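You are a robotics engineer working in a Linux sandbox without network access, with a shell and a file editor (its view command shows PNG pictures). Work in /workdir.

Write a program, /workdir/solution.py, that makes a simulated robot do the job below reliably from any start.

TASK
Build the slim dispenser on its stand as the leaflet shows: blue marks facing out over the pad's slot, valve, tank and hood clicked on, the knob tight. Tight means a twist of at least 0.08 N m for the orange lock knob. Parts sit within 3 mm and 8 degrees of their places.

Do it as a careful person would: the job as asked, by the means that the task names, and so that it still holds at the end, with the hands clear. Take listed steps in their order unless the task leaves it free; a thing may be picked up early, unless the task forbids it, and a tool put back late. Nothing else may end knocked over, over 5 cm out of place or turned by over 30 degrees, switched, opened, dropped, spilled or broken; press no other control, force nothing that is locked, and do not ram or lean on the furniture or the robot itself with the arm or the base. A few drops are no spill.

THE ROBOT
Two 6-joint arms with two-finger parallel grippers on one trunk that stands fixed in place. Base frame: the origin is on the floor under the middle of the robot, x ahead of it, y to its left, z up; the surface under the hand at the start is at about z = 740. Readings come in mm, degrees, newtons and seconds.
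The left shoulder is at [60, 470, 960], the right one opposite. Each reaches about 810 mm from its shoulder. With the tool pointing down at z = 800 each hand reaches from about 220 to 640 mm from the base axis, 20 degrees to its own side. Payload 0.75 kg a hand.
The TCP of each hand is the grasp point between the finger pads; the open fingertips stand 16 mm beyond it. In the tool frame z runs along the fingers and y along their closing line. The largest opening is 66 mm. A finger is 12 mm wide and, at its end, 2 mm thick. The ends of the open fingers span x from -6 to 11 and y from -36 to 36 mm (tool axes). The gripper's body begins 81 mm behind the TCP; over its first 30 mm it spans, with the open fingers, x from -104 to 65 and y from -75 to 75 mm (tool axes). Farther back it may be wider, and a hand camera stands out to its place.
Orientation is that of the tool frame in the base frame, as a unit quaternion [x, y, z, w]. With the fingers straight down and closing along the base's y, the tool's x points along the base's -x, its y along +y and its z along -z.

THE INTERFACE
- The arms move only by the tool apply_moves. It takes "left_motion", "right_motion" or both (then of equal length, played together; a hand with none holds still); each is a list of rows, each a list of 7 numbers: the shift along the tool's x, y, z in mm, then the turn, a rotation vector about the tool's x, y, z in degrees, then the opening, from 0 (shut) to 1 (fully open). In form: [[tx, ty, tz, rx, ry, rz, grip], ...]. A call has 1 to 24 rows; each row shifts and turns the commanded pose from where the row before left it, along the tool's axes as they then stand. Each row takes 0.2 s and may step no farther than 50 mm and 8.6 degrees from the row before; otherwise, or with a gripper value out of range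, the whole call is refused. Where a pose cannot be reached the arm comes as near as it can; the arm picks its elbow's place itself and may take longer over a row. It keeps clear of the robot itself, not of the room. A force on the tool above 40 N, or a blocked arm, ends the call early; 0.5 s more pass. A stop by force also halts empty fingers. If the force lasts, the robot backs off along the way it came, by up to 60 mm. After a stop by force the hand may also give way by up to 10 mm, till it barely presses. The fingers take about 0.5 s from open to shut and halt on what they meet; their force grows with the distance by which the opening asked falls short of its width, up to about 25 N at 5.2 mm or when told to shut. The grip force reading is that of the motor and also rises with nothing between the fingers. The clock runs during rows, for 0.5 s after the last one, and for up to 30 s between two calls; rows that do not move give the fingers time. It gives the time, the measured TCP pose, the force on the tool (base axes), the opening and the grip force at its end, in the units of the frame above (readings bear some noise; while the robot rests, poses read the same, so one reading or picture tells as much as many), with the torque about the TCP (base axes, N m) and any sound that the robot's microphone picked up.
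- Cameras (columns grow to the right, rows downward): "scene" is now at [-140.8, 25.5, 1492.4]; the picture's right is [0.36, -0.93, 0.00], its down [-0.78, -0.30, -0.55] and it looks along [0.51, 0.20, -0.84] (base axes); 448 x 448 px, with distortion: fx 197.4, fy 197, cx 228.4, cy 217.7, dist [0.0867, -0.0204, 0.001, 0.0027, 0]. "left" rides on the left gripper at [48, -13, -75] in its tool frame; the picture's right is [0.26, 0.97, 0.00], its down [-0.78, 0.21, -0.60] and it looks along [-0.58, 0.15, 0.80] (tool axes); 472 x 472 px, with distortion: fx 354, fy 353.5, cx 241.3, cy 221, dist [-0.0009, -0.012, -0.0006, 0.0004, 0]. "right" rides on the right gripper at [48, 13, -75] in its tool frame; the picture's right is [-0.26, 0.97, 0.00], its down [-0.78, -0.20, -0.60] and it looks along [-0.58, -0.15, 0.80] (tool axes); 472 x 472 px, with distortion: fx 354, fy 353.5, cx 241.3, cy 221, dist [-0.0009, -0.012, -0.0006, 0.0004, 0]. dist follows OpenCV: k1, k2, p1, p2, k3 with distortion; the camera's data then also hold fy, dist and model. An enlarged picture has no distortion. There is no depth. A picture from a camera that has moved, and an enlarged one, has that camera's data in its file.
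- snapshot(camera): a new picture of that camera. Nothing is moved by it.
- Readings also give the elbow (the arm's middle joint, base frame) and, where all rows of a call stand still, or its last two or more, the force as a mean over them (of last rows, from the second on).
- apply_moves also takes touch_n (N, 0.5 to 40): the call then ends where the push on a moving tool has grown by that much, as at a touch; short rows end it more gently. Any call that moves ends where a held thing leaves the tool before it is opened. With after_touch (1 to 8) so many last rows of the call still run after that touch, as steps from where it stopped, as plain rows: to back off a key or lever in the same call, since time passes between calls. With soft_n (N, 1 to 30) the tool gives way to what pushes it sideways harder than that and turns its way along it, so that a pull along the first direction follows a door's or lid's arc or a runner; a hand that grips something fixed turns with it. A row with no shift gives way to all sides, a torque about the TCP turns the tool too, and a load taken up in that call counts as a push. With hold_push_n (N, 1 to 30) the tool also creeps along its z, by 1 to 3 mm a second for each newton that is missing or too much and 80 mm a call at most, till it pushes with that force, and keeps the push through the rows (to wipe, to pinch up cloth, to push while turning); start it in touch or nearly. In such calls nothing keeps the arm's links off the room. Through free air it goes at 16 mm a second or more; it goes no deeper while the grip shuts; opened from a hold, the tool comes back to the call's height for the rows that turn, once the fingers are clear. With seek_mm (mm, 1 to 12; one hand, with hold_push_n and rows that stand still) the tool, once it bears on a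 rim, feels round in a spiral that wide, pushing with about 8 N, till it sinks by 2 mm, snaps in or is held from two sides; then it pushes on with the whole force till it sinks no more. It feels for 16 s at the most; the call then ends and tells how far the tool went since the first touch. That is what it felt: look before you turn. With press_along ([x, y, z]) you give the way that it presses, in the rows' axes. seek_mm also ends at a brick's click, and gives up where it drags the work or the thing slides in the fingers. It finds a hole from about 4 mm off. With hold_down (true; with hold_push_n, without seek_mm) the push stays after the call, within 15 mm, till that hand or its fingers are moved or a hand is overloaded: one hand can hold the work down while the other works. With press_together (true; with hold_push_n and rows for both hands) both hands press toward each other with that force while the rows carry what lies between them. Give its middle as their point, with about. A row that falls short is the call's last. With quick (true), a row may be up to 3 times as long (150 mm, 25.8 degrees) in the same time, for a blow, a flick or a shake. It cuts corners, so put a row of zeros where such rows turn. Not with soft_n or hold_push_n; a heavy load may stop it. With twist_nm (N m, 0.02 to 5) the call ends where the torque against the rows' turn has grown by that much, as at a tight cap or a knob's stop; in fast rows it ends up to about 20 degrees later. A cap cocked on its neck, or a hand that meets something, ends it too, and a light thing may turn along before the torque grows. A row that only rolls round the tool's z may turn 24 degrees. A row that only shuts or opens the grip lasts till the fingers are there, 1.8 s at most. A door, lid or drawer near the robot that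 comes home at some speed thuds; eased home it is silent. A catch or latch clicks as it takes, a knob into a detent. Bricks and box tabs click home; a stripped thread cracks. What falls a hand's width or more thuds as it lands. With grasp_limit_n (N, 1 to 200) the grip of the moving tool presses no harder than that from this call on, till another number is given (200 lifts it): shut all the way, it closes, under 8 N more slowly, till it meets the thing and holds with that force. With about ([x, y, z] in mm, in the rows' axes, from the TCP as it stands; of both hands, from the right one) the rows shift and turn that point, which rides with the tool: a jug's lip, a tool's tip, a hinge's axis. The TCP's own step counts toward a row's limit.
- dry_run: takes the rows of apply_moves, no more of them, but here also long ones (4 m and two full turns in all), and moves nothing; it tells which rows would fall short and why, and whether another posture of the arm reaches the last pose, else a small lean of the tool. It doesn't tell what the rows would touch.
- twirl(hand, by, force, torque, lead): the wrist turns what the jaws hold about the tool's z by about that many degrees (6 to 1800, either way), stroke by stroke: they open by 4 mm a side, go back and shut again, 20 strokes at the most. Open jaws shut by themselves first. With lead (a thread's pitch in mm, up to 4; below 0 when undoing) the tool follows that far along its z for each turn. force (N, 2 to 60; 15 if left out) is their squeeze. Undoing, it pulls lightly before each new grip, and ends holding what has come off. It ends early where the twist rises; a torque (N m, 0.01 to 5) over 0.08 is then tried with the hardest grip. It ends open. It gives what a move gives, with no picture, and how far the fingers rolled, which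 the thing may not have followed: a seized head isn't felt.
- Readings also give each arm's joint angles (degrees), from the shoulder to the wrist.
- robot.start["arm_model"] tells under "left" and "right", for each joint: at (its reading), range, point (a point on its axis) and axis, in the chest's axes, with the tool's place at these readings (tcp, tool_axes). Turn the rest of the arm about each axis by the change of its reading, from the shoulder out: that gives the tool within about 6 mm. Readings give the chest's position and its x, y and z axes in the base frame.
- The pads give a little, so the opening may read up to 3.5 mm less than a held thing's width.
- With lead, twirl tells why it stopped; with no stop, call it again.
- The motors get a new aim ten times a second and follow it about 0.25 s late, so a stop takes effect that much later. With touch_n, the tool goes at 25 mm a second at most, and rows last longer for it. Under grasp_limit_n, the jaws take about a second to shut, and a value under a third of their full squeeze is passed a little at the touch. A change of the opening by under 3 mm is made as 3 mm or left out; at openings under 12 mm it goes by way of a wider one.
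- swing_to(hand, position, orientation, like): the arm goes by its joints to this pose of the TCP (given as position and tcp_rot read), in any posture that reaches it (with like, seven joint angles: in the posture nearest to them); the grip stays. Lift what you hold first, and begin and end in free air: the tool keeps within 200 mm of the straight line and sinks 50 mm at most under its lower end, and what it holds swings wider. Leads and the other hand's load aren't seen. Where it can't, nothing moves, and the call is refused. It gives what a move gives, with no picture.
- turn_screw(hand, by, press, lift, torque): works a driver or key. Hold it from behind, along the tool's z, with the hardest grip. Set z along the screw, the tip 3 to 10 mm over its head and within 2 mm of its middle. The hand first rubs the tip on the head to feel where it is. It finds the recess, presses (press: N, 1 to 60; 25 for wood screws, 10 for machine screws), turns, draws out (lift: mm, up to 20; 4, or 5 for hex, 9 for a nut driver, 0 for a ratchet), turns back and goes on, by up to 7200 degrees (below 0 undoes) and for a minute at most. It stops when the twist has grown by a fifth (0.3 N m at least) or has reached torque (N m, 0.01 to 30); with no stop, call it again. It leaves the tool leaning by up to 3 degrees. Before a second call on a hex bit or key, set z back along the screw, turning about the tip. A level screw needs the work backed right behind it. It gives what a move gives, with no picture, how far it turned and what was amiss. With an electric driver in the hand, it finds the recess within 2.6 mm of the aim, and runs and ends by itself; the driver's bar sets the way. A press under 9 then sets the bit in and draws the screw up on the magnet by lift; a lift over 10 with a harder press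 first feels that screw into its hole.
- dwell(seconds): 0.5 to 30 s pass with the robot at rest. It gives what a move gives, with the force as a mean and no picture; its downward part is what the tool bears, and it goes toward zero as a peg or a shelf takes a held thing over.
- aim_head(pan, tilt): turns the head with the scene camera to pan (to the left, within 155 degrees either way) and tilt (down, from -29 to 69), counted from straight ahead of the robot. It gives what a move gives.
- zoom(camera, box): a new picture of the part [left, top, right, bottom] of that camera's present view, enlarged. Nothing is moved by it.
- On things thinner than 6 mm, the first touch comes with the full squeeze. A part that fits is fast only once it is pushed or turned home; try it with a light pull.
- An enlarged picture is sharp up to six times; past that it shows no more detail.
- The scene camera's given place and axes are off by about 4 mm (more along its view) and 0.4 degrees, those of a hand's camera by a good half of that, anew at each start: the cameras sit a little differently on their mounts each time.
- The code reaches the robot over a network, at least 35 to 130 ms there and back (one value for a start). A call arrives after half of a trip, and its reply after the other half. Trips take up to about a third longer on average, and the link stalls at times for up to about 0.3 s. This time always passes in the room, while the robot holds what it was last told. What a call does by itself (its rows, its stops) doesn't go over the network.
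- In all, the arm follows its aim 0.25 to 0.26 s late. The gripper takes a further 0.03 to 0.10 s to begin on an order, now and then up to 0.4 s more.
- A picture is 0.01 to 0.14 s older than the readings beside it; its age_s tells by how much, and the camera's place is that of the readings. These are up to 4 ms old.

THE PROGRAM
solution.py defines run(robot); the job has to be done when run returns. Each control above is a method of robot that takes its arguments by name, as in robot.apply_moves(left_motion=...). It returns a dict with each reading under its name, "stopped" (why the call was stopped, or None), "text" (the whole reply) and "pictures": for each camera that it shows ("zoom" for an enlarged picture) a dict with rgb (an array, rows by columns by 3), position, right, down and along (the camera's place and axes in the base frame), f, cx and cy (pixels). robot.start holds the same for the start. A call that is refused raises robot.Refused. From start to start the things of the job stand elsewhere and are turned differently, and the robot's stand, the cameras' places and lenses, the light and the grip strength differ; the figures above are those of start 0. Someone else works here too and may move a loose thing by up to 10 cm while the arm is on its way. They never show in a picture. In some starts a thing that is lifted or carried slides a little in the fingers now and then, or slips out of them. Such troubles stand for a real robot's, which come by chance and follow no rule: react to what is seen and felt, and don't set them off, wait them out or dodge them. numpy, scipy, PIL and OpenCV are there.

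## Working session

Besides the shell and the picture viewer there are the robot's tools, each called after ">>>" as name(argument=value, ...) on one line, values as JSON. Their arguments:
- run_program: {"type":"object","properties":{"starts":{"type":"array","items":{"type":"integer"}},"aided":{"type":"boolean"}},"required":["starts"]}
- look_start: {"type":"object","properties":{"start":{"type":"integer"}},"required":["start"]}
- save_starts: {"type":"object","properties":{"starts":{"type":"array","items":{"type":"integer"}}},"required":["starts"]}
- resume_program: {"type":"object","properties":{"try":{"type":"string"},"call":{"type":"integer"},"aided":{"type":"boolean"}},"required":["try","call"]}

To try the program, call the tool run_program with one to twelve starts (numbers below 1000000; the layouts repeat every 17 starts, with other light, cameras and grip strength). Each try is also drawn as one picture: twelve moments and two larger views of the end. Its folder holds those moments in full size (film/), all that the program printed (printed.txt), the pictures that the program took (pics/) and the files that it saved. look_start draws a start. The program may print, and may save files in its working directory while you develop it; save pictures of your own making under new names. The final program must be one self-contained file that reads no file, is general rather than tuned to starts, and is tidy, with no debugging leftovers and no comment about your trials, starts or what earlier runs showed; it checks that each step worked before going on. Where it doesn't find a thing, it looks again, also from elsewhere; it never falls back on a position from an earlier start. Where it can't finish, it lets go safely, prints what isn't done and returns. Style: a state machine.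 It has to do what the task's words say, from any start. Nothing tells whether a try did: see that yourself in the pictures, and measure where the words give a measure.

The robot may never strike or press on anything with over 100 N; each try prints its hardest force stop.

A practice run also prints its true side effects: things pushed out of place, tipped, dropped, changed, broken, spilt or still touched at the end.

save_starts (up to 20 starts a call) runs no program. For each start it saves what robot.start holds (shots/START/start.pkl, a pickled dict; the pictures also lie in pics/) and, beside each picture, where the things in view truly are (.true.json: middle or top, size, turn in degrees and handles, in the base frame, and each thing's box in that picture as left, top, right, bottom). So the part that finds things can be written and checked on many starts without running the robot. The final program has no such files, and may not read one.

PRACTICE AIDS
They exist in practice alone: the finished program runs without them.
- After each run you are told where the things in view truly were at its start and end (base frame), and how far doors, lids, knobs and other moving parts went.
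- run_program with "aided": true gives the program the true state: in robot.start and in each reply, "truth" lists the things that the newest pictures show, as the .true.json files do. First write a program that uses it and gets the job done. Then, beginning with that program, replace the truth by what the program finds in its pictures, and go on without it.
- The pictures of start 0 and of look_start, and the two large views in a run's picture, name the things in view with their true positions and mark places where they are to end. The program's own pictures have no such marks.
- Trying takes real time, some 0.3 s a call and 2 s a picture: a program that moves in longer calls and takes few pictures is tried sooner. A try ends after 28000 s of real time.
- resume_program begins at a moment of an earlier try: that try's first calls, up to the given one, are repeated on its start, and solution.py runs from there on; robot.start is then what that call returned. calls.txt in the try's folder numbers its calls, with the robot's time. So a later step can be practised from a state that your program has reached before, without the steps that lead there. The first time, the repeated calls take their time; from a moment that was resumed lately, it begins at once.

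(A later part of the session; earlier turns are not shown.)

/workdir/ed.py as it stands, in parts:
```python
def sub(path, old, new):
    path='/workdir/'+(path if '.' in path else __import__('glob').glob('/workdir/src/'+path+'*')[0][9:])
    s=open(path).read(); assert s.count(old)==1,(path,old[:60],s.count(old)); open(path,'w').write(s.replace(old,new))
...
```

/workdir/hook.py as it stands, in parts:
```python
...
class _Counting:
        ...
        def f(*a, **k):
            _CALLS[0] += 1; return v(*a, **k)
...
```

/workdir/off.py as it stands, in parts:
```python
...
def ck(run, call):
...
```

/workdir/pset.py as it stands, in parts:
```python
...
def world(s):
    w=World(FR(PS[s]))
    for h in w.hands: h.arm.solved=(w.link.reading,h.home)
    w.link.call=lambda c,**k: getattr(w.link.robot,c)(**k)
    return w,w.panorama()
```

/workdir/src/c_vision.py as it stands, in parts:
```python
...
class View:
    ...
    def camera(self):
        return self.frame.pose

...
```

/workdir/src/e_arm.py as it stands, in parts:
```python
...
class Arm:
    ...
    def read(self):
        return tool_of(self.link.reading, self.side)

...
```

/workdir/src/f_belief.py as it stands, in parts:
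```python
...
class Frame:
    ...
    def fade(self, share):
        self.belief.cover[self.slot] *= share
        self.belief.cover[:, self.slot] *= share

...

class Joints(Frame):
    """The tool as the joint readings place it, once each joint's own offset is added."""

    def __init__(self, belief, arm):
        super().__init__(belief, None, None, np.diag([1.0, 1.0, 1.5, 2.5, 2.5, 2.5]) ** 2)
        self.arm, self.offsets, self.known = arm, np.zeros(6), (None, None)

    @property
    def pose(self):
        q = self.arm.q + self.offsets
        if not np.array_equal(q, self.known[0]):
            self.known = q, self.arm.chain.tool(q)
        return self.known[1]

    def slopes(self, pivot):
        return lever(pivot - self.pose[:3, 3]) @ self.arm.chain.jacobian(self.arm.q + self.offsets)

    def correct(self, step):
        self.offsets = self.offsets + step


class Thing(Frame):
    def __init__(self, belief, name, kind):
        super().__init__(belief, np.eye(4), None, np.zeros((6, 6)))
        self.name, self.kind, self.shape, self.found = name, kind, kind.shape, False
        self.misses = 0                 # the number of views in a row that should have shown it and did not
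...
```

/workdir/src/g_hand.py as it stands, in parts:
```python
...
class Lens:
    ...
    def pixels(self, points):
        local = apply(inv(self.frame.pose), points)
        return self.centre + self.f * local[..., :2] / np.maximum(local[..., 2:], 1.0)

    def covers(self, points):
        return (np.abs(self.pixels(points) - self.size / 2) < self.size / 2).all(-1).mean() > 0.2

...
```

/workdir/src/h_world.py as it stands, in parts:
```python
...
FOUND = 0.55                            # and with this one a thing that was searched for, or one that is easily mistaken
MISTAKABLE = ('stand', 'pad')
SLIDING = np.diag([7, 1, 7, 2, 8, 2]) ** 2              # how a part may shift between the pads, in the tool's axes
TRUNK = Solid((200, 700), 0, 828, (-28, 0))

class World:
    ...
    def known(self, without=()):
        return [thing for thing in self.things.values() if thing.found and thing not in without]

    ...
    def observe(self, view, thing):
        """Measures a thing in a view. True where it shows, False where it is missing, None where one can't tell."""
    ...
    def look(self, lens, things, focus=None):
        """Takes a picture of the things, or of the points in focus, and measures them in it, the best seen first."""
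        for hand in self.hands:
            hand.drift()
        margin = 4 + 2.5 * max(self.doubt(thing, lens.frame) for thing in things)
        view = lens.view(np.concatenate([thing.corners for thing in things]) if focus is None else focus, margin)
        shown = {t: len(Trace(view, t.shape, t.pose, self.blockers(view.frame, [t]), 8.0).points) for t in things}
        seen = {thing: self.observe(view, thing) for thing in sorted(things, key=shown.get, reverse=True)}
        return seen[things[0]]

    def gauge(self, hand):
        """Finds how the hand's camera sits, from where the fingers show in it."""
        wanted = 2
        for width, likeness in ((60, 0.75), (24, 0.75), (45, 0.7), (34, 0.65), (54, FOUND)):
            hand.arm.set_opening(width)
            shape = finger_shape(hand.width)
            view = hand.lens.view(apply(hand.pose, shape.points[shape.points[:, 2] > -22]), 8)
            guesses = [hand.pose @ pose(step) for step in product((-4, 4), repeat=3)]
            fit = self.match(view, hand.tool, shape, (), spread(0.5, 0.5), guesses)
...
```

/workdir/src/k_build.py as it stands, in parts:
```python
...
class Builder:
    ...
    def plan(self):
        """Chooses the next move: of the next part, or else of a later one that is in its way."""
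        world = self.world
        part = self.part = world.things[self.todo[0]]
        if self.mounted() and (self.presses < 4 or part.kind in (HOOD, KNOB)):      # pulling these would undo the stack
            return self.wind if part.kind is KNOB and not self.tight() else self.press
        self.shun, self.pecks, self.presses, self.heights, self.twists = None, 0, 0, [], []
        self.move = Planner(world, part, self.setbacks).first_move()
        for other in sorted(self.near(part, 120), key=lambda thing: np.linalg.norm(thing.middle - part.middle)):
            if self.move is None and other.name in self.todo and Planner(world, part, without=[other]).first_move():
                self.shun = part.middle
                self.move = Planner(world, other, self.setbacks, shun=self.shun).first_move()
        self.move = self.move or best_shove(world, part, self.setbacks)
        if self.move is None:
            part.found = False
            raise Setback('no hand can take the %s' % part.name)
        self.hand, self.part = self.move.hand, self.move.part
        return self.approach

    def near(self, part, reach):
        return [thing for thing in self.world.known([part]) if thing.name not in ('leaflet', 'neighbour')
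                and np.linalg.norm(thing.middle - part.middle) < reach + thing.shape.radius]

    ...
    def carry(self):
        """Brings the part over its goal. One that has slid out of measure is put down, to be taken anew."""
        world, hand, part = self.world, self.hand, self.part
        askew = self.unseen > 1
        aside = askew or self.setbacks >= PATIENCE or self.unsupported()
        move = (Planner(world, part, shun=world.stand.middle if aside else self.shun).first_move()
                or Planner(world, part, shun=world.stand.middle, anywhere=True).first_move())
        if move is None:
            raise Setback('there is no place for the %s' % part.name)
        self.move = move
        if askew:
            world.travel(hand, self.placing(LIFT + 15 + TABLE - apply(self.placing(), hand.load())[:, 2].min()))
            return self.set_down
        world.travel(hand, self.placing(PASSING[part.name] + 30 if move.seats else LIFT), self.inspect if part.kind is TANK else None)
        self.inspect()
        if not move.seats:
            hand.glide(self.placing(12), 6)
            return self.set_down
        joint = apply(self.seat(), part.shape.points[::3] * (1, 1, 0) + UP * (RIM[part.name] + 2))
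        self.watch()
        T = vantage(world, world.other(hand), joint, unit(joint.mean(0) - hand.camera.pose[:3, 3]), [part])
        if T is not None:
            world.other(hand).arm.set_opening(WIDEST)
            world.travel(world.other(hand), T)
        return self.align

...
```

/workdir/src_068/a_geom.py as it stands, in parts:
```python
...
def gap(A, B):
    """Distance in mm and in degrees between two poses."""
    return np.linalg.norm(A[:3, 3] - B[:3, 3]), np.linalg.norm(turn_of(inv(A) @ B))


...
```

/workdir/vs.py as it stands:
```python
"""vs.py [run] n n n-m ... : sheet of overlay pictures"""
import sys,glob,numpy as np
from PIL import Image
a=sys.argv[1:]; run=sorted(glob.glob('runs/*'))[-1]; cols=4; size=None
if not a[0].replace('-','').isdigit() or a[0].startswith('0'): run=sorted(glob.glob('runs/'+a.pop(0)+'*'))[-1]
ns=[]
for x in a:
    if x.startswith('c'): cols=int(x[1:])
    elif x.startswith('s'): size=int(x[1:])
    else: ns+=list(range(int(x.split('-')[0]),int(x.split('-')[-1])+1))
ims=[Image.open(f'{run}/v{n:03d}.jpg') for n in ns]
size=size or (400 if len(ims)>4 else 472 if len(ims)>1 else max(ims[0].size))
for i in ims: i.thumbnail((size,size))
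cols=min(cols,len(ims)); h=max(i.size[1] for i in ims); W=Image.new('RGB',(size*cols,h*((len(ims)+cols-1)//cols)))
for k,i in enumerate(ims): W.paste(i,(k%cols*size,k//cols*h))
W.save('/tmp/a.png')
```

View /tmp/a.png

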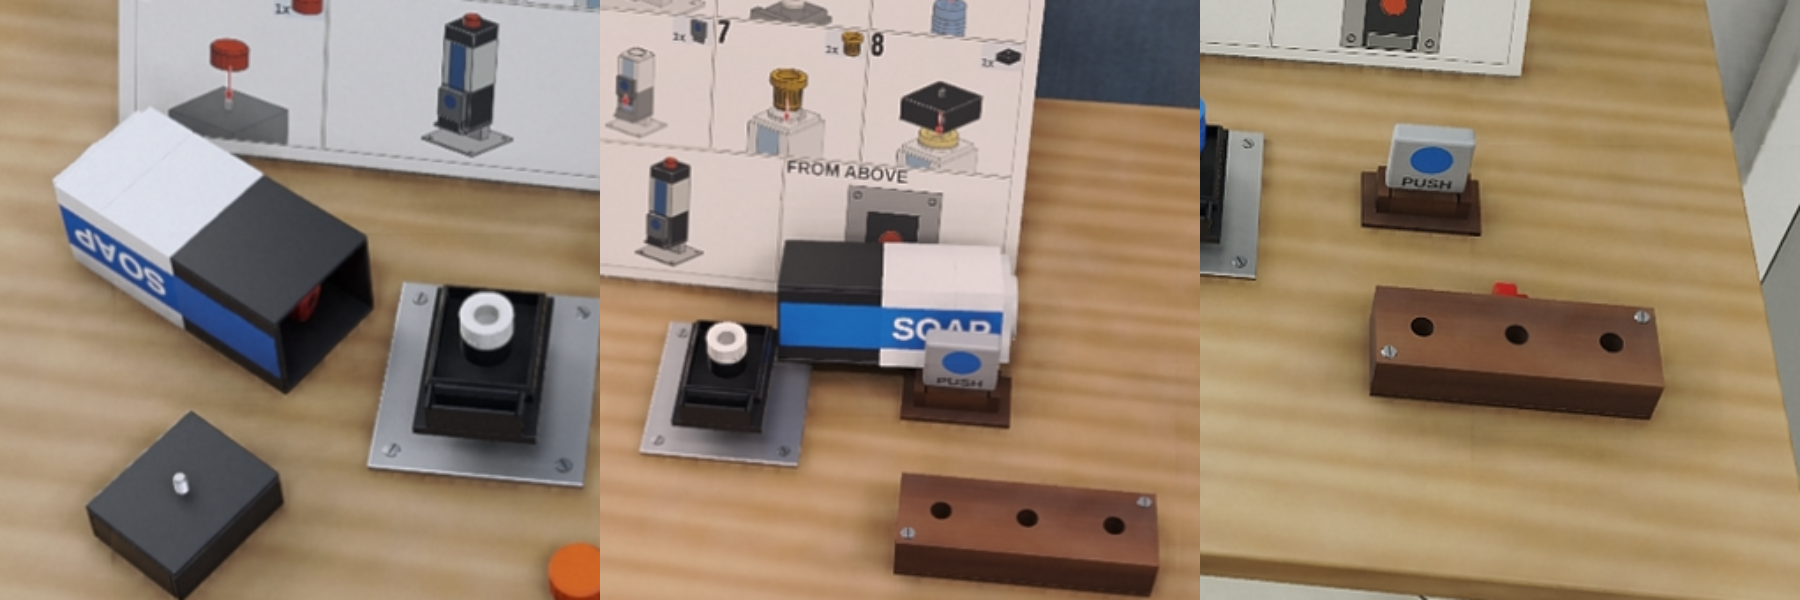

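```bash
cd /workdir; sed -n 1,312p runs/069_start109/log.txt | grep -v "^  t[0-9]" | grep -v "seek\|None\|TRUE" | awk '/^SURVEY/{s=1;print;next} /^[A-Z]/{s=0} !s' | cut -c1-135 | head -120; python vs.py 069_start109 65 132 1 3 c4 s450
```

```text
WAKE cpu1 #0
      fingers s=0.88 p=1.00 v=0.89 d=[-1.   3.6 -1.2 -0.   0.1  0.3]
      fingers s=0.91 p=1.00 v=0.92 d=[ 0.1 -0.1 -0.1  0.1  0.   0.3]
      fingers s=0.91 p=1.00 v=0.91 d=[-0.2 -0.4 -1.3 -0.   0.2  0.1]
      fingers s=0.96 p=1.00 v=0.91 d=[ 0.1  0.1 -0.1 -0.1 -0.  -0.2]
SURVEY cpu3 #8
PLAN cpu15 #18
APPROACH nozzle left 24 35 1.6 seat cpu15 #18
      6 True nozzle s=0.76 p=1.00 v=1.00 d=[-9.1 -9.   6.4 -0.2 -2.7 -2.3]  at[456.6 -84.2 760. ]
      6 True holder s=0.81 p=0.55 v=0.31 d=[-3.8  0.4 -0.8 -0.1 -0.1  2.5] 
      6 True pad s=0.92 p=1.00 v=0.40 d=[ 1.3 -0.4 -1.4 -0.5  0.2 -0.1]  at[486.4  -4.4 775.4]
GRASP cpu16 #21
      7 True nozzle s=0.71 p=1.00 v=1.00 d=[-0.8  0.5  0.8 -0.  -0.2 -0.7]  at[455.7 -83.3 760.3]
      8 True nozzle s=0.72 p=1.00 v=1.00 d=[-0.1  0.5  0.1 -0.1 -0.1  1. ]  at[455.1 -82.9 760.3]
      9 True nozzle s=0.71 p=1.00 v=1.00 d=[-0.   0.1  0.  -0.  -0.4  0.3]  at[455.1 -82.8 760.3]
      10 True nozzle s=0.71 p=0.98 v=0.94 d=[-0.4  0.   0.3  0.4 -0.4  0.8]  at[454.8 -82.7 760.5] inhand[ 0.2 -0.1 -0.5] [-1.  -0.  -0
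LIFT cpu16 #30
      11 True nozzle s=0.68 p=0.98 v=0.94 d=[-0.2  0.1  0.1  0.5  0.4  1.9]  at[454.3 -83.6 793. ] inhand[ 0.1 -0.2 -0.6] [-1.7  0.6 -1
CARRY cpu17 #32
      12 True nozzle s=0.69 p=1.00 v=0.94 d=[-0.   0.3 -0.   0.   0.1  2.9]  seat[-0.   0.2 60.5] [ -0.2  -0.5 -29.8] inhand[ 0.2  0.1 
      13 True stand s=0.67 p=1.00 v=0.15 d=[-0.   1.  -1.6  0.3 -0.1  0.1] 
      13 True nozzle s=0.69 p=1.00 v=0.94 d=[-0.1  0.  -0.   0.3 -0.2 -0.4]  seat[ 0.1 -0.5 62.1] [ -0.3  -0.5 -30.1] inhand[ 0.2  0.  
ALIGN nozzle left 24.2 35 0.1 seat cpu18 #38
      14 True nozzle s=0.68 p=1.00 v=0.94 d=[ 0.1 -0.2 -0.1  0.2 -0.1 -0.2]  seat[-0.9 -0.1 63.2] [ -0.5  -0.5 -30.3] inhand[0.2 0.  0.
      14 True stand s=0.80 p=1.00 v=0.15 d=[-0.7 -0.5  0.2 -0.1  0.1  0. ] 
      15 True nozzle s=0.57 p=0.89 v=1.00 d=[ 18.3 -38.7 -21.   -2.6   0.4  -5.3]  seat[-0.6  0.1 63. ] [ -0.3  -0.5 -30.2] inhand[0.2 
      16 True stand s=0.78 p=1.00 v=0.29 d=[-0.8  0.4 -0.1  0.2  0.1  0. ] 
      16 True nozzle s=0.65 p=1.00 v=0.94 d=[ 0.  -0.1 -0.   0.1 -0.  -0.1]  seat[-1.4 -2.2 47.1] [ -0.4   0.3 -32.4] inhand[0.1 0.  0.
      17 True nozzle s=0.61 p=1.00 v=0.72 d=[-0.2  1.4  0.6  0.4  0.9 -1.9]  seat[-1.4 -2.2 47.1] [ -0.5   0.2 -34.4] inhand[ 0.1 -0.  
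      18 True stand s=0.77 p=1.00 v=0.36 d=[ 0.2 -0.1  0.5  0.  -0.1 -0.1] 
      18 True nozzle s=0.67 p=1.00 v=0.94 d=[-0.1  0.1  0.   0.1  0.1  0.3]  seat[ 1.9  0.3 39.3] [ -0.1  -0.3 -32.6] inhand[ 0.2 -0.  
      19 True nozzle s=0.60 p=1.00 v=0.74 d=[-0.1  0.4 -1.2  0.4  0.9  0.5]  seat[ 1.9  0.3 39.1] [ -0.1  -0.4 -32.7] inhand[ 0.1 -0.  
      20 True stand s=0.78 p=1.00 v=0.40 d=[-0.1  0.1 -0.1  0.2 -0.1  0. ] 
      20 True nozzle s=0.69 p=1.00 v=0.94 d=[-0.1  0.   0.   0.1  0.   0.1]  seat[ 0.7  0.4 33.6] [ -0.3   0.1 -31.9] inhand[ 0.1 -0.1 
      21 True stand s=0.67 p=0.92 v=0.44 d=[ 1.6  4.1  1.1  0.6  2.  -0.1] 
      21 True nozzle s=0.65 p=1.00 v=0.74 d=[-0.4 -0.5  0.3 -0.3 -0.1  0.2]  seat[ 1.  -1.2 32.7] [ -0.4  -0.3 -32.2] inhand[-0.3  0.1 
INSERT nozzle [ 0.7 30.4  0.5] 0 cpu21 #53
      22 True nozzle s=0.71 p=0.98 v=0.68 d=[-0.2  1.4  0.7  1.8  0.3  0.9]  seat[ 0.2  1.  -0.1] [  0.8   0.3 -32. ] inhand[0.  0.1 0.
      23 True stand s=0.77 p=1.00 v=0.56 d=[ 0.3 -0.4 -0.9 -0.1 -0.2  0.1] 
      23 True nozzle s=0.74 p=0.98 v=0.69 d=[-0.1  0.3  0.2  0.1  0.2  0. ]  seat[-0.1  1.4  0.7] [  0.8   0.5 -32. ] inhand[0.1 0.  0.
      24 True stand s=0.71 p=1.00 v=0.35 d=[ 0.1 -0.   0.3 -0.3  0.3 -0.1] 
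      24 True nozzle s=0.70 p=1.00 v=0.41 d=[-0.1 -1.5 -0.5 -0.4 -0.8 -0.4]  seat[0.4 0.1 0. ] [  0.7   0.  -32.4] inhand[-0.4  0.2  1.
RELEASE nozzle [0.4 0.  0.7] 0 cpu23 #69
VERIFY nozzle [0.4 0.  0.7] 0 cpu23 #71
      25 True stand s=0.78 p=1.00 v=0.62 d=[-0.2 -0.4  0.2  0.1 -0.1 -0. ] 
      25 True nozzle s=0.79 p=1.00 v=0.80 d=[-0.3  1.2  1.1 -1.1  0.1  0. ]  seat[0.1 0.7 0.7] [ -0.3  -0.2 -32.4]
      26 True stand s=0.78 p=1.00 v=0.35 d=[-0.1  0.   0.1 -0.1  0.2 -0. ] 
      26 True nozzle s=0.73 p=1.00 v=0.68 d=[-0.1 -1.3 -0.7  0.4 -1.   0.3]  seat[ 0.7 -0.4 -0.2] [  0.1  -0.8 -32.3]
SURVEY cpu24 #73
PLAN cpu26 #82
APPROACH pump left 28 25 0.0 seat cpu27 #82
      28 True pump s=0.74 p=1.00 v=1.00 d=[-0.  -0.2  0.5 -0.5  0.1  0. ]  at[373.1 -48.3 784. ]
      28 True rack s=0.94 p=0.83 v=0.41 d=[ 0.1 -0.5 -0.6 -0.1  0.3  0.2] 
      28 True valve s=0.86 p=0.98 v=0.90 d=[-0.1 -0.2  0.2 -0.6 -0.2 -0.1]  at[373.2 -98.6 775.8]
GRASP cpu28 #85
      29 True pump s=0.73 p=1.00 v=1.00 d=[ 0.5 -0.   0.1 -0.1 -0.1  0.6]  at[373.1 -48.4 784.2]
      30 True pump s=0.73 p=0.99 v=1.00 d=[ 0.1 -0.3 -0.1 -0.1 -0.   0.4]  at[373.1 -48.5 784.1]
      31 True pump s=0.74 p=1.00 v=1.00 d=[-0.1 -0.2  0.  -0.   0.  -0.3]  at[373.2 -48.5 784.1]
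      32 True pump s=0.74 p=1.00 v=0.96 d=[ 0.7 -0.9  0.3 -0.1 -0.3 -0.4]  at[373.8 -49.3 784.5] inhand[ 0.4 -0.   0.4] [ 0.  -0.3 -0.2
LIFT cpu29 #94
      33 True pump s=0.74 p=0.99 v=0.96 d=[ 0.  -0.1 -0.1  1.1  0.7  0.7]  at[376.1 -51.5 816.7] inhand[ 0.4 -0.   0.5] [ 0.3  0.8 -0.8
CARRY cpu29 #96
      34 True pump s=0.74 p=1.00 v=0.96 d=[ 0.  -0.1 -0.1 -0.1 -0.1  0.1]  seat[ 1.5 -3.6 38.5] [-0.5  0.3 -8. ] inhand[-0.   0.   0.1]
      35 True stand s=0.82 p=1.00 v=0.27 d=[-0.9 -0.9 -0.1 -0.1  0.   0.2] 
      35 True pump s=0.74 p=0.97 v=0.95 d=[-0.  -0.1 -0.1  0.1 -0.1  0.2]  seat[ 2.4 -2.9 38.5] [-0.3  0.3 -8.1] inhand[-0.   0.   0.1]
      35 True nozzle s=0.75 p=1.00 v=0.81 d=[ 0.1  0.2  0.6 -0.1 -0.1 -0. ]  seat[ 0.1 -0.2  0.1] [ 0. -0. -0.]
ALIGN pump left 27.9 25 0.0 seat cpu30 #102
      36 True stand s=0.87 p=1.00 v=0.27 d=[-0.3  0.3 -0.4  0.1 -0.1 -0.2] 
      36 True pump s=0.74 p=0.99 v=0.96 d=[-0.  -0.  -0.   0.1 -0.   0. ]  seat[ 1.8 -2.1 38.9] [-0.3  0.2 -8.1] inhand[-0.   0.   0.1]
      36 True nozzle s=0.75 p=1.00 v=0.81 d=[-0.1  0.4  0.2 -0.2 -0.2  0. ]  seat[ 0.1 -0.2  0.2] [ 0. -0. -0.]
      37 True stand s=0.75 p=1.00 v=0.40 d=[ 0.  -1.6 -2.3 -1.   1.  -0.2] 
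      37 True pump s=0.72 p=0.96 v=0.76 d=[-0.2 -0.5  0.1 -0.3 -0.   0. ]  seat[ 1.9 -2.4 38.9] [-0.3  0.2 -8.1] inhand[-0.1  0.1  0.2]
      37 True nozzle s=0.75 p=1.00 v=0.69 d=[-0.3 -0.4 -0.4  0.2 -0.6  0. ]  seat[ 0.2 -0.4 -0.1] [ 0.1 -0.2 -0. ]
      38 True stand s=0.82 p=1.00 v=0.35 d=[-0.3  0.1 -0.3 -0.1 -0.  -0.1] 
      38 True pump s=0.73 p=0.99 v=0.96 d=[-0.  -0.  -0.   0.1 -0.  -0. ]  seat[ 0.8 -1.9 24. ] [-0.8 -1.1 -8.2] inhand[-0.1  0.   0.2]
      38 True nozzle s=0.78 p=1.00 v=0.84 d=[-0.1  0.4  0.6 -0.2 -0.1 -0. ]  seat[ 0.2 -0.4 -0. ] [ 0.  -0.2 -0. ]
      39 True stand s=0.78 p=1.00 v=0.40 d=[ 0.2  1.6  0.1  0.1  0.2 -0.2] 
      39 True pump s=0.71 p=0.94 v=0.70 d=[-0.5  0.3 -0.  -0.3  0.2  0. ]  seat[ 0.7 -1.9 23.9] [-0.9 -1.1 -8.2] inhand[-0.1  0.   0.1]
      39 True nozzle s=0.76 p=1.00 v=0.69 d=[-0.4  0.2  0.2  0.2 -0.5  0. ]  seat[ 0.3 -0.5 -0.1] [ 0.1 -0.3 -0. ]
      40 True stand s=0.83 p=1.00 v=0.42 d=[-0.  -0.1 -0.3  0.2 -0.1 -0. ] 
      40 True pump s=0.73 p=0.97 v=0.96 d=[-0.   0.1  0.   0.1 -0.1 -0. ]  seat[ 0.5 -0.4 17.3] [ 0.  -0.5 -8.9] inhand[-0.1  0.   0.2]
      40 True nozzle s=0.78 p=1.00 v=0.66 d=[-0.   0.5  0.2 -0.2  0.   0. ]  seat[ 0.3 -0.4 -0.1] [ 0.1 -0.3 -0. ]
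      41 True stand s=0.79 p=1.00 v=0.40 d=[ 0.3  0.3 -0.   0.   0.2 -0.2] 
      41 True pump s=0.70 p=0.96 v=0.71 d=[ 0.1 -0.5 -0.1 -0.1 -0.1 -0. ]  seat[ 0.5 -0.7 17.2] [ 0.  -0.5 -8.9] inhand[-0.1  0.1  0.3]
      41 True nozzle s=0.73 p=1.00 v=0.68 d=[-0.3 -0.1  0.1  0.2 -0.5 -0. ]  seat[ 0.4 -0.4 -0.2] [ 0.1 -0.4 -0. ]
      42 True stand s=0.82 p=1.00 v=0.43 d=[ 0.  -0.  -0.3  0.3 -0.1 -0.1] 
      42 True pump s=0.72 p=0.97 v=0.95 d=[-0.   0.2  0.1  0.2 -0.1  0.2]  seat[ 0.5 -1.  12.7] [ 0.3 -0.3 -8.8] inhand[-0.1  0.1  0.3]
      42 True nozzle s=0.72 p=1.00 v=0.58 d=[-0.   0.4  0.2 -0.1  0.1 -0. ]  seat[ 0.4 -0.4 -0.2] [ 0.  -0.4 -0. ]
      43 True stand s=0.79 p=1.00 v=0.40 d=[ 0.2  0.4 -0.1 -0.1  0.1 -0. ] 
      43 True pump s=0.67 p=1.00 v=0.70 d=[-0.1 -0.3  0.2 -0.2 -0.1 -0. ]  seat[ 0.5 -1.1 12.8] [ 0.2 -0.3 -8.7] inhand[-0.2  0.1  0.3]
      43 True nozzle s=0.71 p=1.00 v=0.69 d=[-0.3 -0.1  0.1  0.2 -0.5 -0. ]  seat[ 0.4 -0.4 -0.2] [ 0.1 -0.5 -0. ]
INSERT pump [ 0.7 13.   0.2] 0 cpu34 #113
      44 True pump s=0.73 p=0.99 v=0.95 d=[-0.   0.4  0.2  0.1 -0.1  1.2]  seat[ 0.7 -0.9  0.1] [-0.4 -1.2 -8. ] inhand[0.  0.1 0.1] [-
      45 True stand s=0.79 p=1.00 v=0.54 d=[ 0.4 -0.6 -0.2  0.1 -0.1 -0. ] 
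      45 True pump s=0.71 p=0.99 v=0.95 d=[-0.1  0.  -0.   0.1 -0.   0.4]  seat[ 0.4 -0.5  0.2] [-0.4 -1.1 -7.8] inhand[0. 0. 0.] [-0.8
      45 True nozzle s=0.99 p=1.00 v=0.16 d=[-0.   0.2 -0.1 -0.  -0.   0. ]  seat[ 0.4 -0.3 -0.3] [ 0.1 -0.5 -0. ]
      46 True stand s=0.81 p=1.00 v=0.40 d=[ 0.3  0.3 -0.1 -0.2  0.1 -0.1] 
      46 True pump s=0.77 p=0.98 v=0.60 d=[-0.1 -0.2 -0.  -0.2 -0.2 -0.1]  seat[ 0.5 -0.7  0.1] [-0.4 -1.2 -7.8] inhand[-0.   0.1  0.1]
      46 True nozzle s=0.88 p=1.00 v=0.22 d=[-0.1 -0.2 -0.2 -0.  -0.  -0. ]  seat[ 0.4 -0.4 -0.4] [ 0.1 -0.5 -0. ]
RELEASE pump [0.4 0.5 0.9] 0 cpu35 #124
VERIFY pump [0.4 0.5 0.9] 0 cpu35 #126
      47 True stand s=0.82 p=1.00 v=0.52 d=[-0.1 -0.2  0.2  0.2 -0.  -0.1] 
      47 True pump s=0.73 p=1.00 v=1.00 d=[-0.   0.3  0.4  0.1  0.8  0.1]  seat[ 0.3 -0.4  0.4] [-0.4 -0.5 -7.7]
      47 True nozzle s=0.97 p=1.00 v=0.16 d=[-0.   0.2  0.1  0.   0.   0. ]  seat[ 0.4 -0.3 -0.4] [ 0.1 -0.5 -0. ]
      48 True stand s=0.80 p=1.00 v=0.40 d=[ 0.2  0.2  0.1 -0.1  0.  -0.1] 
      48 True pump s=0.80 p=0.99 v=0.89 d=[-0.2 -0.6 -0.2  0.3  0.1  0.2]  seat[ 0.3 -0.8  0.1] [-0.2 -0.4 -7.5]
      48 True nozzle s=0.93 p=1.00 v=0.22 d=[-0.1 -0.1  0.1  0.   0.1 -0. ]  seat[ 0.4 -0.4 -0.4] [ 0.1 -0.5 -0. ]
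SURVEY cpu36 #128
PLAN cpu38 #137
APPROACH valve left 22 35 0.3 seat cpu38 #137
      50 True valve s=0.88 p=1.00 v=0.94 d=[ 1.6 -0.7 -0.1 -0.5  0.   0.8]  at[375.  -98.2 775.7]
      50 True rack s=0.93 p=0.67 v=0.24 d=[ 0.5  0.2 -0.1 -0.2  0.1  0.2] 
GRASP cpu39 #140
      51 True valve s=0.90 p=1.00 v=0.90 d=[-0.3  0.4 -0.3  0.1  0.   0. ]  at[374.3 -98.2 775.7]
      52 True valve s=0.92 p=1.00 v=0.88 d=[ 0.3 -0.7  0.5 -0.   0.   0.4]  at[374.5 -98.4 775.7]
      53 True valve s=0.93 p=1.00 v=0.87 d=[ 0.3 -0.2 -0.3  0.1  0.1  0.1]  at[374.5 -98.6 775.7]
      54 True valve s=0.93 p=1.00 v=0.81 d=[ 1.1 -0.3  0.6  0.1  3.3 -0.6]  at[375.5 -98.8 776.3] inhand[0.7 0.  0.1] [ 2.6  0.  -2. ]
LIFT cpu40 #151
      55 True valve s=0.77 p=1.00 v=0.94 d=[ 0.1 -0.3 -0.1 -0.2  0.4 -0.2] (rematched)  at[ 378.5 -101.1  810. ] inhand[0.6 0.1 0.2] [ 
CARRY cpu41 #153
```

View /tmp/a.png

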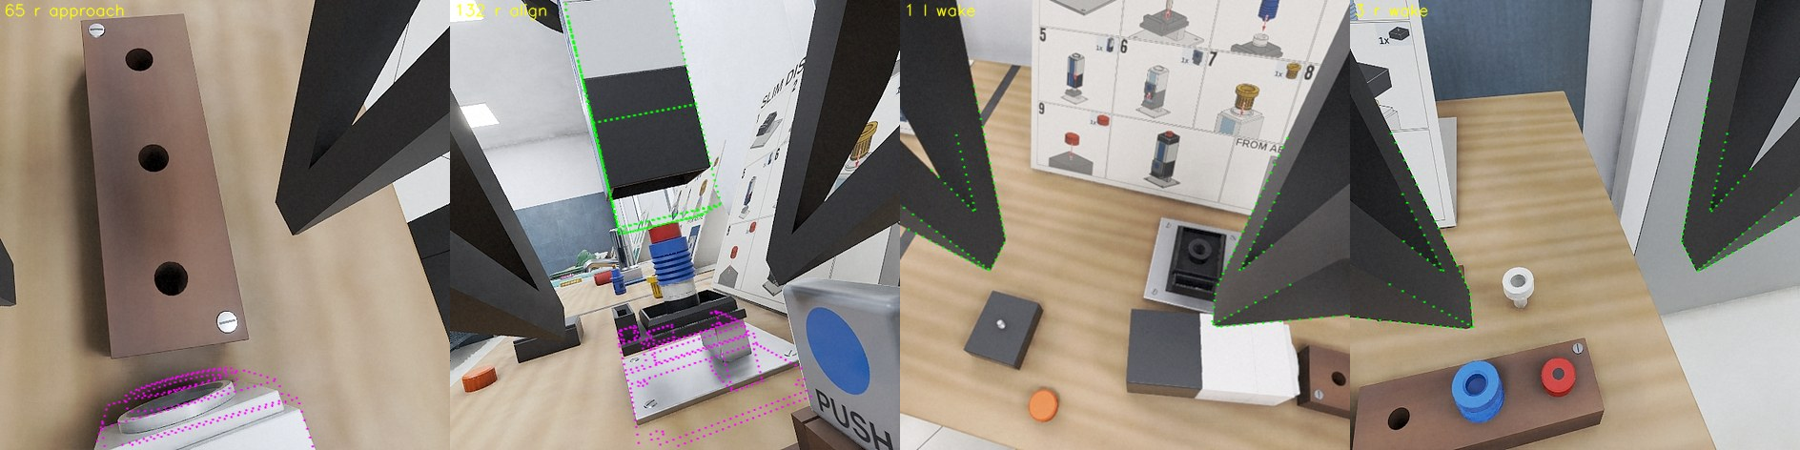

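```bash
cd /workdir; cat > t66.py <<'EOF'
exec(open('off.py').read())
log=lambda *a: None
def show(run,call,sides=(0,1)):
    b=ck(run,call); w=b.world
    return ' | '.join(f'{h.side[0]} {h.joints.offsets} sd{np.sqrt(np.diag(w.belief.cover)[h.joints.slot])}' for h in [w.hands[i] for i in sides])
for call in (38,73,128,197,399):
    print(call,show('069_start109',call,(1,)))
for d in sorted(glob.glob('runs/06[569]_*')):
    call=max(int(f.split('/')[-1][:4]) for f in glob.glob(d+'/ck/[0-9]*'))
    try: b=ck(d[5:],call)
    except Exception as e: continue
    print(d[5:], *[h.joints.offsets for h in b.world.hands])
EOF
python t66.py; sed -n 1,58p src/f_belief.py
```

```text
38 r [0. 0. 0. 0. 0. 0.] sd[1.  1.  1.5 2.5 2.5 2.5]
73 r [ 2.4  0.9 -3.  -1.2  0.1 -2.5] sd[0.3 0.5 0.6 0.7 0.7 0.9]
128 r [ 2.4  1.2 -3.1 -1.7  0.2 -1.9] sd[0.3 0.4 0.6 0.7 0.6 0.7]
197 r [ 2.5  1.1 -2.9 -2.1  0.4 -1.5] sd[0.3 0.3 0.5 0.6 0.6 0.7]
399 r [ 2.7  1.  -2.8 -2.   0.5 -1.4] sd[0.2 0.3 0.5 0.6 0.5 0.7]
065_start81 [ 1.3  0.6 -0.7 -3.6  1.9 -0.3] [ 0.3  0.1  0.2 -1.1  1.5 -1.5]
065_start82 [ 0.8  0.2 -0.  -0.9 -1.3  3.3] [ 0.6  0.5 -0.6 -3.1  1.6  0.3]
065_start83 [ 0.6 -0.1 -0.   0.2 -0.3 -1.9] [-0.1 -0.1  0.4 -1.3  1.7  3. ]
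065_start84 [-1.3 -0.4  0.6  2.6 -0.3 -1.5] [-0.  -0.1 -0.   0.7 -0.8 -4.8]
065_start85 [-0.1  0.3 -0.2 -0.7  0.1  0.1] [-0.8 -0.1  0.1  2.3 -0.7 -1.2]
065_start86 [-0.7 -0.2  0.3  2.3 -0.4  0.1] [ 1.5  0.3 -0.2 -4.9 -0.1 -5.7]
065_start87 [-0.4 -0.1 -0.   1.8 -2.9 -0.3] [-0.5  0.4 -0.3 -0.1 -1.8 -5. ]
065_start88 [-0.3  0.6 -0.9 -1.   1.9  1. ] [ 0.7  0.2 -0.1 -1.  -1.4 -5.8]
065_start89 [ 0.1 -0.1  0.2  0.6 -0.8  1.8] [ 1.3  0.3 -0.1 -5.1  0.4 -2.3]
065_start90 [-1.2  0.  -0.3  4.6 -1.4 -1.2] [-0.7 -0.   0.2 -0.4  0.5 -3.3]
065_start91 [ 0.8  0.   0.2 -4.4 -0.2  1.9] [ 0.4  0.  -0.1  0.9 -2.9  2. ]
065_start93 [ 1.1  0.4 -0.5 -2.9 -0.6  0.6] [-2.2  0.   0.1  4.   1.  -2.4]
066_start100 [ 0.3 -1.3  1.7  0.3 -0.9 -1.7] [ 0.2 -0.2  0.5 -1.3  1.4  3. ]
066_start101 [-1.4 -0.3  0.3  2.6  0.  -1.3] [-0.  -0.2  0.1  0.7 -0.8 -4.7]
066_start102 [-0.1  0.3 -0.3 -0.7  0.1  0. ] [-0.8 -0.1  0.1  2.4 -0.7 -1.3]
066_start103 [-0.6 -0.   0.1  2.5 -0.4  0.4] [ 1.4  0.3 -0.1 -4.9 -0.1 -5.7]
066_start110 [ 1.4 -0.   0.1 -2.8 -0.7  0.7] [-1.8 -0.2  0.6  4.   0.8 -2.2]
066_start92 [-1.   0.1 -0.2  1.7  1.9 -0.6] [ 2.7  0.3 -0.2 -6.3 -0.4  2.9]
066_start94 [ 0.9  0.   0.3 -3.   1.1  2. ] [-0.8 -0.1  0.   2.3  1.2 -1.2]
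066_start95 [ 0.3  0.3 -0.1 -3.6  1.4 -4.5] [ 2.4  0.6 -0.8 -3.9 -2.5 -3.5]
066_start96 [-2.  -0.4  0.8  3.7  1.1  2.1] [ 0.8  0.2  0.1 -1.2 -1.4  3.2]
066_start97 [ 1.4  0.1  0.1 -3.5 -0.3  1. ] [ 1.1  0.3 -0.2 -3.2  0.1  1.3]
066_start98 [ 1.1  0.7 -0.7 -3.6  1.7 -0.2] [ 0.3  0.2 -0.3 -1.3  1.7 -1.7]
066_start99 [ 0.7  0.1  0.1 -0.9 -1.4  3.1] [ 0.7  0.6 -0.8 -3.1  1.7  0.2]
069_start104 [-0.4 -0.1  0.1  1.7 -2.7 -0.3] [-0.4  0.3 -0.1  0.  -1.9 -4.9]
069_start105 [-0.3  0.1 -0.1 -0.9  1.4  0.9] [ 0.8  0.1 -0.1 -1.1 -1.4 -5.8]
069_start106 [ 0.3 -0.1  0.3  0.6 -0.8  1.7] [ 1.4  0.2  0.  -5.2  0.6 -2.1]
069_start107 [-1.2 -0.2  0.2  4.6 -1.6 -1.4] [-0.7 -0.2  0.4 -0.4  0.4 -3.2]
069_start108 [ 0.8 -0.1  0.1 -4.4 -0.2  1.9] [ 0.2 -0.3  0.4  1.1 -3.   1.6]
069_start109 [-1.3 -0.1  0.2  2.   2.  -1.1] [ 2.7  0.6 -1.1 -5.6  0.4  2.1]
069_start111 [ 1.  -0.1  0.6 -3.1  0.8  2. ] [-0.7 -0.2  0.2  2.3  1.1 -1.2]
069_start112 [ 0.3  0.6 -0.6 -3.4  1.3 -4.7] [ 2.2  0.6 -0.7 -4.  -2.5 -3.3]
069_start113 [-2.  -0.4  0.7  3.7  0.9  1.8] [ 0.8  0.   0.2 -1.2 -1.4  3.1]
069_start114 [ 1.3  0.2 -0.1 -3.4 -0.5  0.9] [ 1.   0.2  0.  -3.2 -0.2  1. ]
069_start115 [ 0.2  0.2  0.6 -2.4  0.9 -1.7] [ 0.   1.9 -3.8 -0.8  3.1 -3. ]
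069_start116 [ 0.7  0.2 -0.2 -1.  -1.3  3.3] [ 0.4  0.8 -0.8 -3.   1.7  0.1]


# --------------------------------------------------------------------------- what is known, and how well

def lever(arm):
    """Carries a shift and turn over to a point that lies `arm` away."""
    M = np.eye(6)
    M[:3, 3:] = np.radians(np.cross(arm, np.eye(3)))
    return M


def spread(mm, degrees):
    return np.diag(np.r_[np.ones(3) * mm, np.ones(3) * degrees] ** 2)


class Belief:
    """One Kalman filter over the errors of all frames: cameras, joints, tools and things."""

    def __init__(self):
        self.frames, self.cover = [], np.zeros((0, 0))

    def enrol(self, frame, cover):
        self.frames.append(frame)
        self.cover = np.pad(self.cover, (0, 6))
        self.cover[-6:, -6:] = cover
        return slice(len(self.cover) - 6, len(self.cover))

    def slopes(self, frame, pivot):
        """How a frame shifts and turns at the pivot with each of the errors."""
        J = np.zeros((6, len(self.cover)))
        while isinstance(frame, Frame):
            J[:, frame.slot] = frame.slopes(pivot)
            frame = frame.parent
        return J

    def between(self, frame, other, pivot):
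        J = self.slopes(frame, pivot) - self.slopes(other, pivot)
        return J, J @ self.cover @ J.T

    def absorb(self, frame, view, shape, fit):
        """Takes in a fit of the shape that belongs to the frame."""
        middle = apply(fit.pose, shape.middle)
        ray, depth = unit(middle - view.eye), np.linalg.norm(middle - view.eye)
        floor = spread(0.15, np.degrees(0.15 / shape.radius))
        floor[:3, :3] += np.outer(ray, ray) * (0.12 * depth / shape.radius) ** 2
        damping = np.linalg.inv(np.eye(6) + fit.weight @ floor)
        weight, pull = damping @ fit.weight, damping @ fit.pull
        J, cover = self.between(frame, view.frame, middle)
        gain = self.cover @ J.T @ np.linalg.inv(np.eye(6) + weight @ cover)
        seen, done = inv(view.camera) @ fit.pose, np.zeros(len(self.cover))
        for _ in range(3):
            step = gain @ (weight @ (change(shape, frame.pose, view.camera @ seen) + J @ done) + pull) - done
            for each in self.frames:
                each.correct(step[each.slot])
            done += step
        self.cover -= gain @ weight @ J @ self.cover
        self.cover = (self.cover + self.cover.T) / 2
```

```bash
cd /workdir; for d in runs/065_* runs/066_* runs/069_*; do n=$(grep -c "False \(stand\|rack\|holder\)" $d/log.txt); [ $n -gt 0 ] && echo -n "${d:5}:$n "; done; echo; grep -h "False \(stand\|rack\|holder\)" runs/065_*/log.txt runs/066_*/log.txt | cut -c1-100 | head -30; cat > t67.py <<'EOF'
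exec(open('off.py').read())
log=lambda *a: None
O=[]
for d in sorted(glob.glob('runs/06[56]_*')):
    if d.endswith('100'): continue
    call=max(int(f.split('/')[-1][:4]) for f in glob.glob(d+'/ck/[0-9]*'))
    b=ck(d[5:],call); O+=[h.joints.offsets for h in b.world.hands]
O=np.array(O); C=O.T@O/len(O); s=np.sqrt(np.diag(C)); print(s); print((C/np.outer(s,s)).round(2).tolist())
EOF
python t67.py
```

```text
065_start81:1 066_start110:1 066_start95:1 066_start97:1 069_start109:12 069_start115:2 069_start116:1 
      15 False stand s=0.20 p=0.81 v=0.78 d=[ 7.7 -5.3 -3.1  0.4 -1.6 -0.8] 
      20 False stand s=0.51 p=0.90 v=0.78 d=[12.8 15.8 -2.  -0.2 -1.9  2.5] 
      16 False stand s=0.44 p=1.00 v=0.89 d=[-15.5  11.4 -14.5  -1.3   2.7   2.5] 
      6 False stand s=0.50 p=0.96 v=0.84 d=[ -3.1  10.5 -11.7  -0.4  -1.1  -0.7] 
[1.1 0.3 0.4 2.9 1.3 2.6]
[[1.0, 0.63, -0.51, -0.91, -0.15, 0.04], [0.63, 1.0, -0.88, -0.71, 0.18, -0.13], [-0.51, -0.88, 1.0, 0.5, -0.07, 0.15], [-0.91, -0.71, 0.5, 1.0, -0.13, 0.04], [-0.15, 0.18, -0.07, -0.13, 1.0, 0.05], [0.04, -0.13, 0.15, 0.04, 0.05, 1.0]]
```

```bash
cd /workdir; cat > e1.py <<'EOF'
from ed import *
sub('f', '''class Joints(Frame):
    """The tool as the joint readings place it, once each joint's own offset is added."""

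    def __init__(self, belief, arm):
        super().__init__(belief, None, None, np.diag([1.0, 1.0, 1.5, 2.5, 2.5, 2.5]) ** 2)
''', '''class Joints(Frame):
    """The tool as the joint readings place it, once each joint's own offset is added. The fingertips are off by only
    some mm, so the offsets of shoulder and elbow are small, and that of the waist tends to make up for the forearm's."""

    DOUBT = np.diag([1.0, 0.45, 0.55, 0.0, 1.8, 3.2]) ** 2 + np.outer(*[[-1.0, 0, 0, 3.3, 0, 0]] * 2)

    def __init__(self, belief, arm):
        super().__init__(belief, None, None, self.DOUBT)
''')
sub('f', '''        self.offsets = self.offsets + step
''', '''        self.offsets = self.offsets + step

    def distrust(self):
        """Forgets how well the offsets were known."""
        self.fade(0.0)
        self.belief.cover[self.slot, self.slot] = 0.6 * self.DOUBT
''')
sub('h', '''        """Takes a picture of the things, or of the points in focus, and measures them in it, the best seen first."""''',
'''        """Takes a picture of the things, or of the points in focus, and measures them in it, the best seen first.
        The stand cannot move, so a hand that misses it is not where it seems."""''')
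sub('h', '''        return seen[things[0]]

''', '''        for hand in self.hands:
            if hand.lens is lens and seen.get(self.stand) is False:
                hand.joints.distrust()
                seen = {thing: self.observe(view, thing) for thing in sorted(seen, key=lambda thing: thing is not self.stand)}
        return seen[things[0]]

    def orient(self, hand, without):
        """Finds anew where a hand is, from the things that its camera has in sight. Tells whether there are any."""
        things = [thing for thing in self.known(without) if thing.name not in SCENERY
                  and hand.lens.covers(thing.corners, 0.6) and gap(hand.camera.pose, thing.pose)[0] < 400]
        if things:
            hand.joints.distrust()
            self.look(hand.lens, things)
        return bool(things)

''')
sub('h', "MISTAKABLE = ('stand', 'pad')\n", "MISTAKABLE = ('stand', 'pad')\nSCENERY = ('leaflet', 'neighbour')      # known only well enough to keep clear of them\n")
sub('k', "thing.name not in ('leaflet', 'neighbour')", "thing.name not in SCENERY")
sub('g', '''    def covers(self, points):
        return (np.abs(self.pixels(points) - self.size / 2) < self.size / 2).all(-1).mean() > 0.2''',
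'''    def covers(self, points, share=0.2):
        return (np.abs(self.pixels(points) - self.size / 2) < self.size / 2).all(-1).mean() > share''')
sub('k', '''        part = self.part
        part.found = bool(self.world.look(self.hand.lens, [part, *others], part.corners))
''', '''        world, hand, part = self.world, self.hand, self.part
        part.found = bool(world.look(hand.lens, [part, *others], part.corners)
                          or world.orient(hand, [part]) and world.look(hand.lens, [part]))
''')
EOF
python e1.py; sed -n 334,412p runs/069_start116/log.txt | grep -v "^  t[0-9]" | grep "valve\|^[A-Z]" | cut -c1-150;  grep -n "^def shoves" -B2 -A75 src/i_plan.py
```

```text
SURVEY cpu51 #222
   TRUE  valve(412, -153, 751, 90)
      seek valve False (np.float64(0.48), array([ 413.9, -154.9,  751. ]), array([-0.8,  0.6, -0. ]))
      seek valve False None
SCOUT cpu55 #229
      seek valve True (0.75, array([ 409.2, -152.6,  751. ]), array([ 0.9, -0.5, -0. ]))
      seek valve False None
      77 False valve s=0.37 p=0.91 v=0.79 d=[ 0.6  0.7  0.2 -0.   0.  -3.2]  at[ 409.1 -152.4  751. ]
      seek valve True (np.float32(0.65), array([ 413.4, -153.6,  749.5]), array([-0.,  0., -1.]))
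      seek valve False None
      79 False valve s=0.26 p=0.93 v=0.58 d=[-0.9  0.2  0.5 -0.2 -0.1 -2.2]  at[ 413.5 -153.7  749.5]
      seek valve True (np.float32(0.68), array([ 408.8, -153.2,  749.1]), array([0.7, 0.3, 0.7]))
      seek valve False None
      82 False valve s=0.42 p=0.81 v=0.58 d=[ 1.2  0.2 -0.2  0.  -0.   8.4]  at[ 408.9 -153.4  749.1]
      seek valve False None
      seek valve False None
      seek valve False None
      seek valve False None
      seek valve False None
      seek valve False None
      seek valve False None
      seek valve False None
SETBACK the valve is nowhere to be seen
RECOVER cpu70 #266
SURVEY cpu70 #266
      seek valve False (np.float64(0.42), array([ 414.8, -152.7,  749.5]), array([ 0.,  0., -1.]))
      seek valve False None
SCOUT cpu73 #272
      FLIPPED valve
      seek valve True (0.69, array([ 410.4, -151.3,  751. ]), array([ 0.1, -1. , -0. ]))
      seek valve False None
      94 True valve s=0.79 p=0.99 v=0.76 d=[ 0.2  0.5 -0.6  0.6  0.4 -7.6]  at[ 412.  -156.9  750.4]
PLAN cpu76 #284
SETBACK no hand can take the valve
RECOVER cpu83 #284
216-
217-
218:def shoves(world, part):
219-    """The ways in which shut fingers can slide or swing a part over the table, each as the hand, the tool's poses
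220-    and the part's likely pose at the end. Pushed off its middle, it turns about a point on the other side of that."""
221-    half, level = (part.shape.high - part.shape.low) / 2, np.argsort(abs(part.pose[2, :3]))[:2]
222-
223-    def free(swing):
224-        points = apply(swing @ part.pose, part.kind.surface)
225-        return world.spare(points, [part]).min() > -8 and world.inset(points).min() > -0.3 * part.shape.radius
226-
227-    def track(hand, tips, aside, lean):
228-        """The tool's poses over these points, as far as there is room; the first one lies clear of the part."""
229-        def roomy(T, without=(part,)):
230-            return hand.strain(T) < 3 and world.clearance(hand, hand.posture(T), 0, without, other_at=world.other(hand).home) > 1
231-
232-        poses = [leaning(tip, heading(part.middle - hand.chain.shoulder) + aside, lean) for tip in tips]
233-        return list(takewhile(roomy, poses)) if all(roomy(backed(poses[0], mm), ()) for mm in (0, 40, STANDOFF)) else []
234-
235-    for (i, j), side, share in product((level, level[::-1]), (1, -1), (-0.7, 0.001, 0.7)):
236-        way, off = side * unit(part.pose[:3, i] * (1, 1, 0)), share * half[j] * unit(part.pose[:3, j] * (1, 1, 0))
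237-        pivot = part.middle - off * np.mean(half[level] ** 2) / (off @ off)
238-        tip = part.middle + off - way * (half[i] + 7)
239-        rate = np.degrees(1 / np.cross(tip - pivot, way)[2])
240-        swings = list(takewhile(free, (turned_about(np.eye(4), pivot, turn(UP * rate * mm)) for mm in range(0, 130, 10))))
241-        hand, path = None, []
242-        for run_up, aside, lean, one in product((18, 7), (0, -30, 30, -60, 60, -90, 90), (0, 20, 40), world.hands):
243-            if len(path) < len(swings) - 2:
244-                longer = track(one, [tip - run_up * way] + [apply(M, tip) for M in swings], aside, lean)
245-                hand, path = (one, longer) if len(longer) > len(path) else (hand, path)
246-        yield from ((hand, path[:n + 2], swings[n] @ part.pose) for n in range(2, len(path) - 1))
247-
248-
249-def best_shove(world, part, setbacks):
250-    """The shove after which a part is easiest to bring to its seat, or else the one that gets it most into the open."""
251-    def openness(T):
252-        points = apply(T, part.kind.surface)
253-        return np.minimum(world.spare(points, [part]), world.inset(points)).mean()
254-
255-    options = list(shoves(world, part))
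256-    if not options:
257-        return None
258-    planner = Planner(world, part, setbacks, starts=[end for _, _, end in options])
259-    cost, steps = planner.best()
260-    best = steps[0][1] * len(options) // np.sum(planner.places == 0) if steps else np.argmax([openness(end) for _, _, end in options])
261-    hand, path, end = options[best]
262-    if not steps and openness(end) < openness(part.pose) + 3:
263-        return None
264-    return Move(cost, part, hand, Grip(inv(part.pose) @ path[0], 30), path=inv(part.pose) @ path)
265-
266-
267-def cheapest(options, surcharge):
268-    """The best of the pairs of price and option, once a costly surcharge is added to those that could still win."""
269-    best = np.inf, None
270-    for cost, option in sorted(options, key=lambda pair: pair[0]):
271-        if cost >= best[0] - 0.1:
272-            break
273-        best = min(best, (cost + surcharge(option), option), key=lambda pair: pair[0])
274-    return best
275-
276-
277-def vantage(world, hand, points, across=np.zeros(3), without=(), leans=(30, 45, 58), distances=(170, 230, 300, 380)):
278-    """A pose from which the hand's camera sees the points, as far as can be at right angles to `across`."""
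279-    centre, mount = points.mean(0), hand.camera.local
280-    sight = unit(mount[:3, 2] - 0.33 * mount[:3, 1])
281-    blockers = [(thing.shape, thing.pose) for thing in world.known(without)] + world.other(hand).blockers(False)
282-    options = []
283-    for azimuth in heading(centre - hand.chain.shoulder) + np.arange(-90, 91, 15):
284-        for lean in leans:
285-            for distance in distances:
286-                T = leaning((0, 0, 0), azimuth, lean)
287-                way = T[:3, :3] @ sight
288-                T[:3, 3] = centre - way * distance - T[:3, :3] @ mount[:3, 3]
289-                options.append((hand.strain(T) + distance / 200 + 2 * (way @ across) ** 2 + way[2] ** 2, T))
290-
291-    def surcharge(T):
292-        if world.clearance(hand, hand.posture(T), WIDEST) < 20:
293-            return np.inf
```

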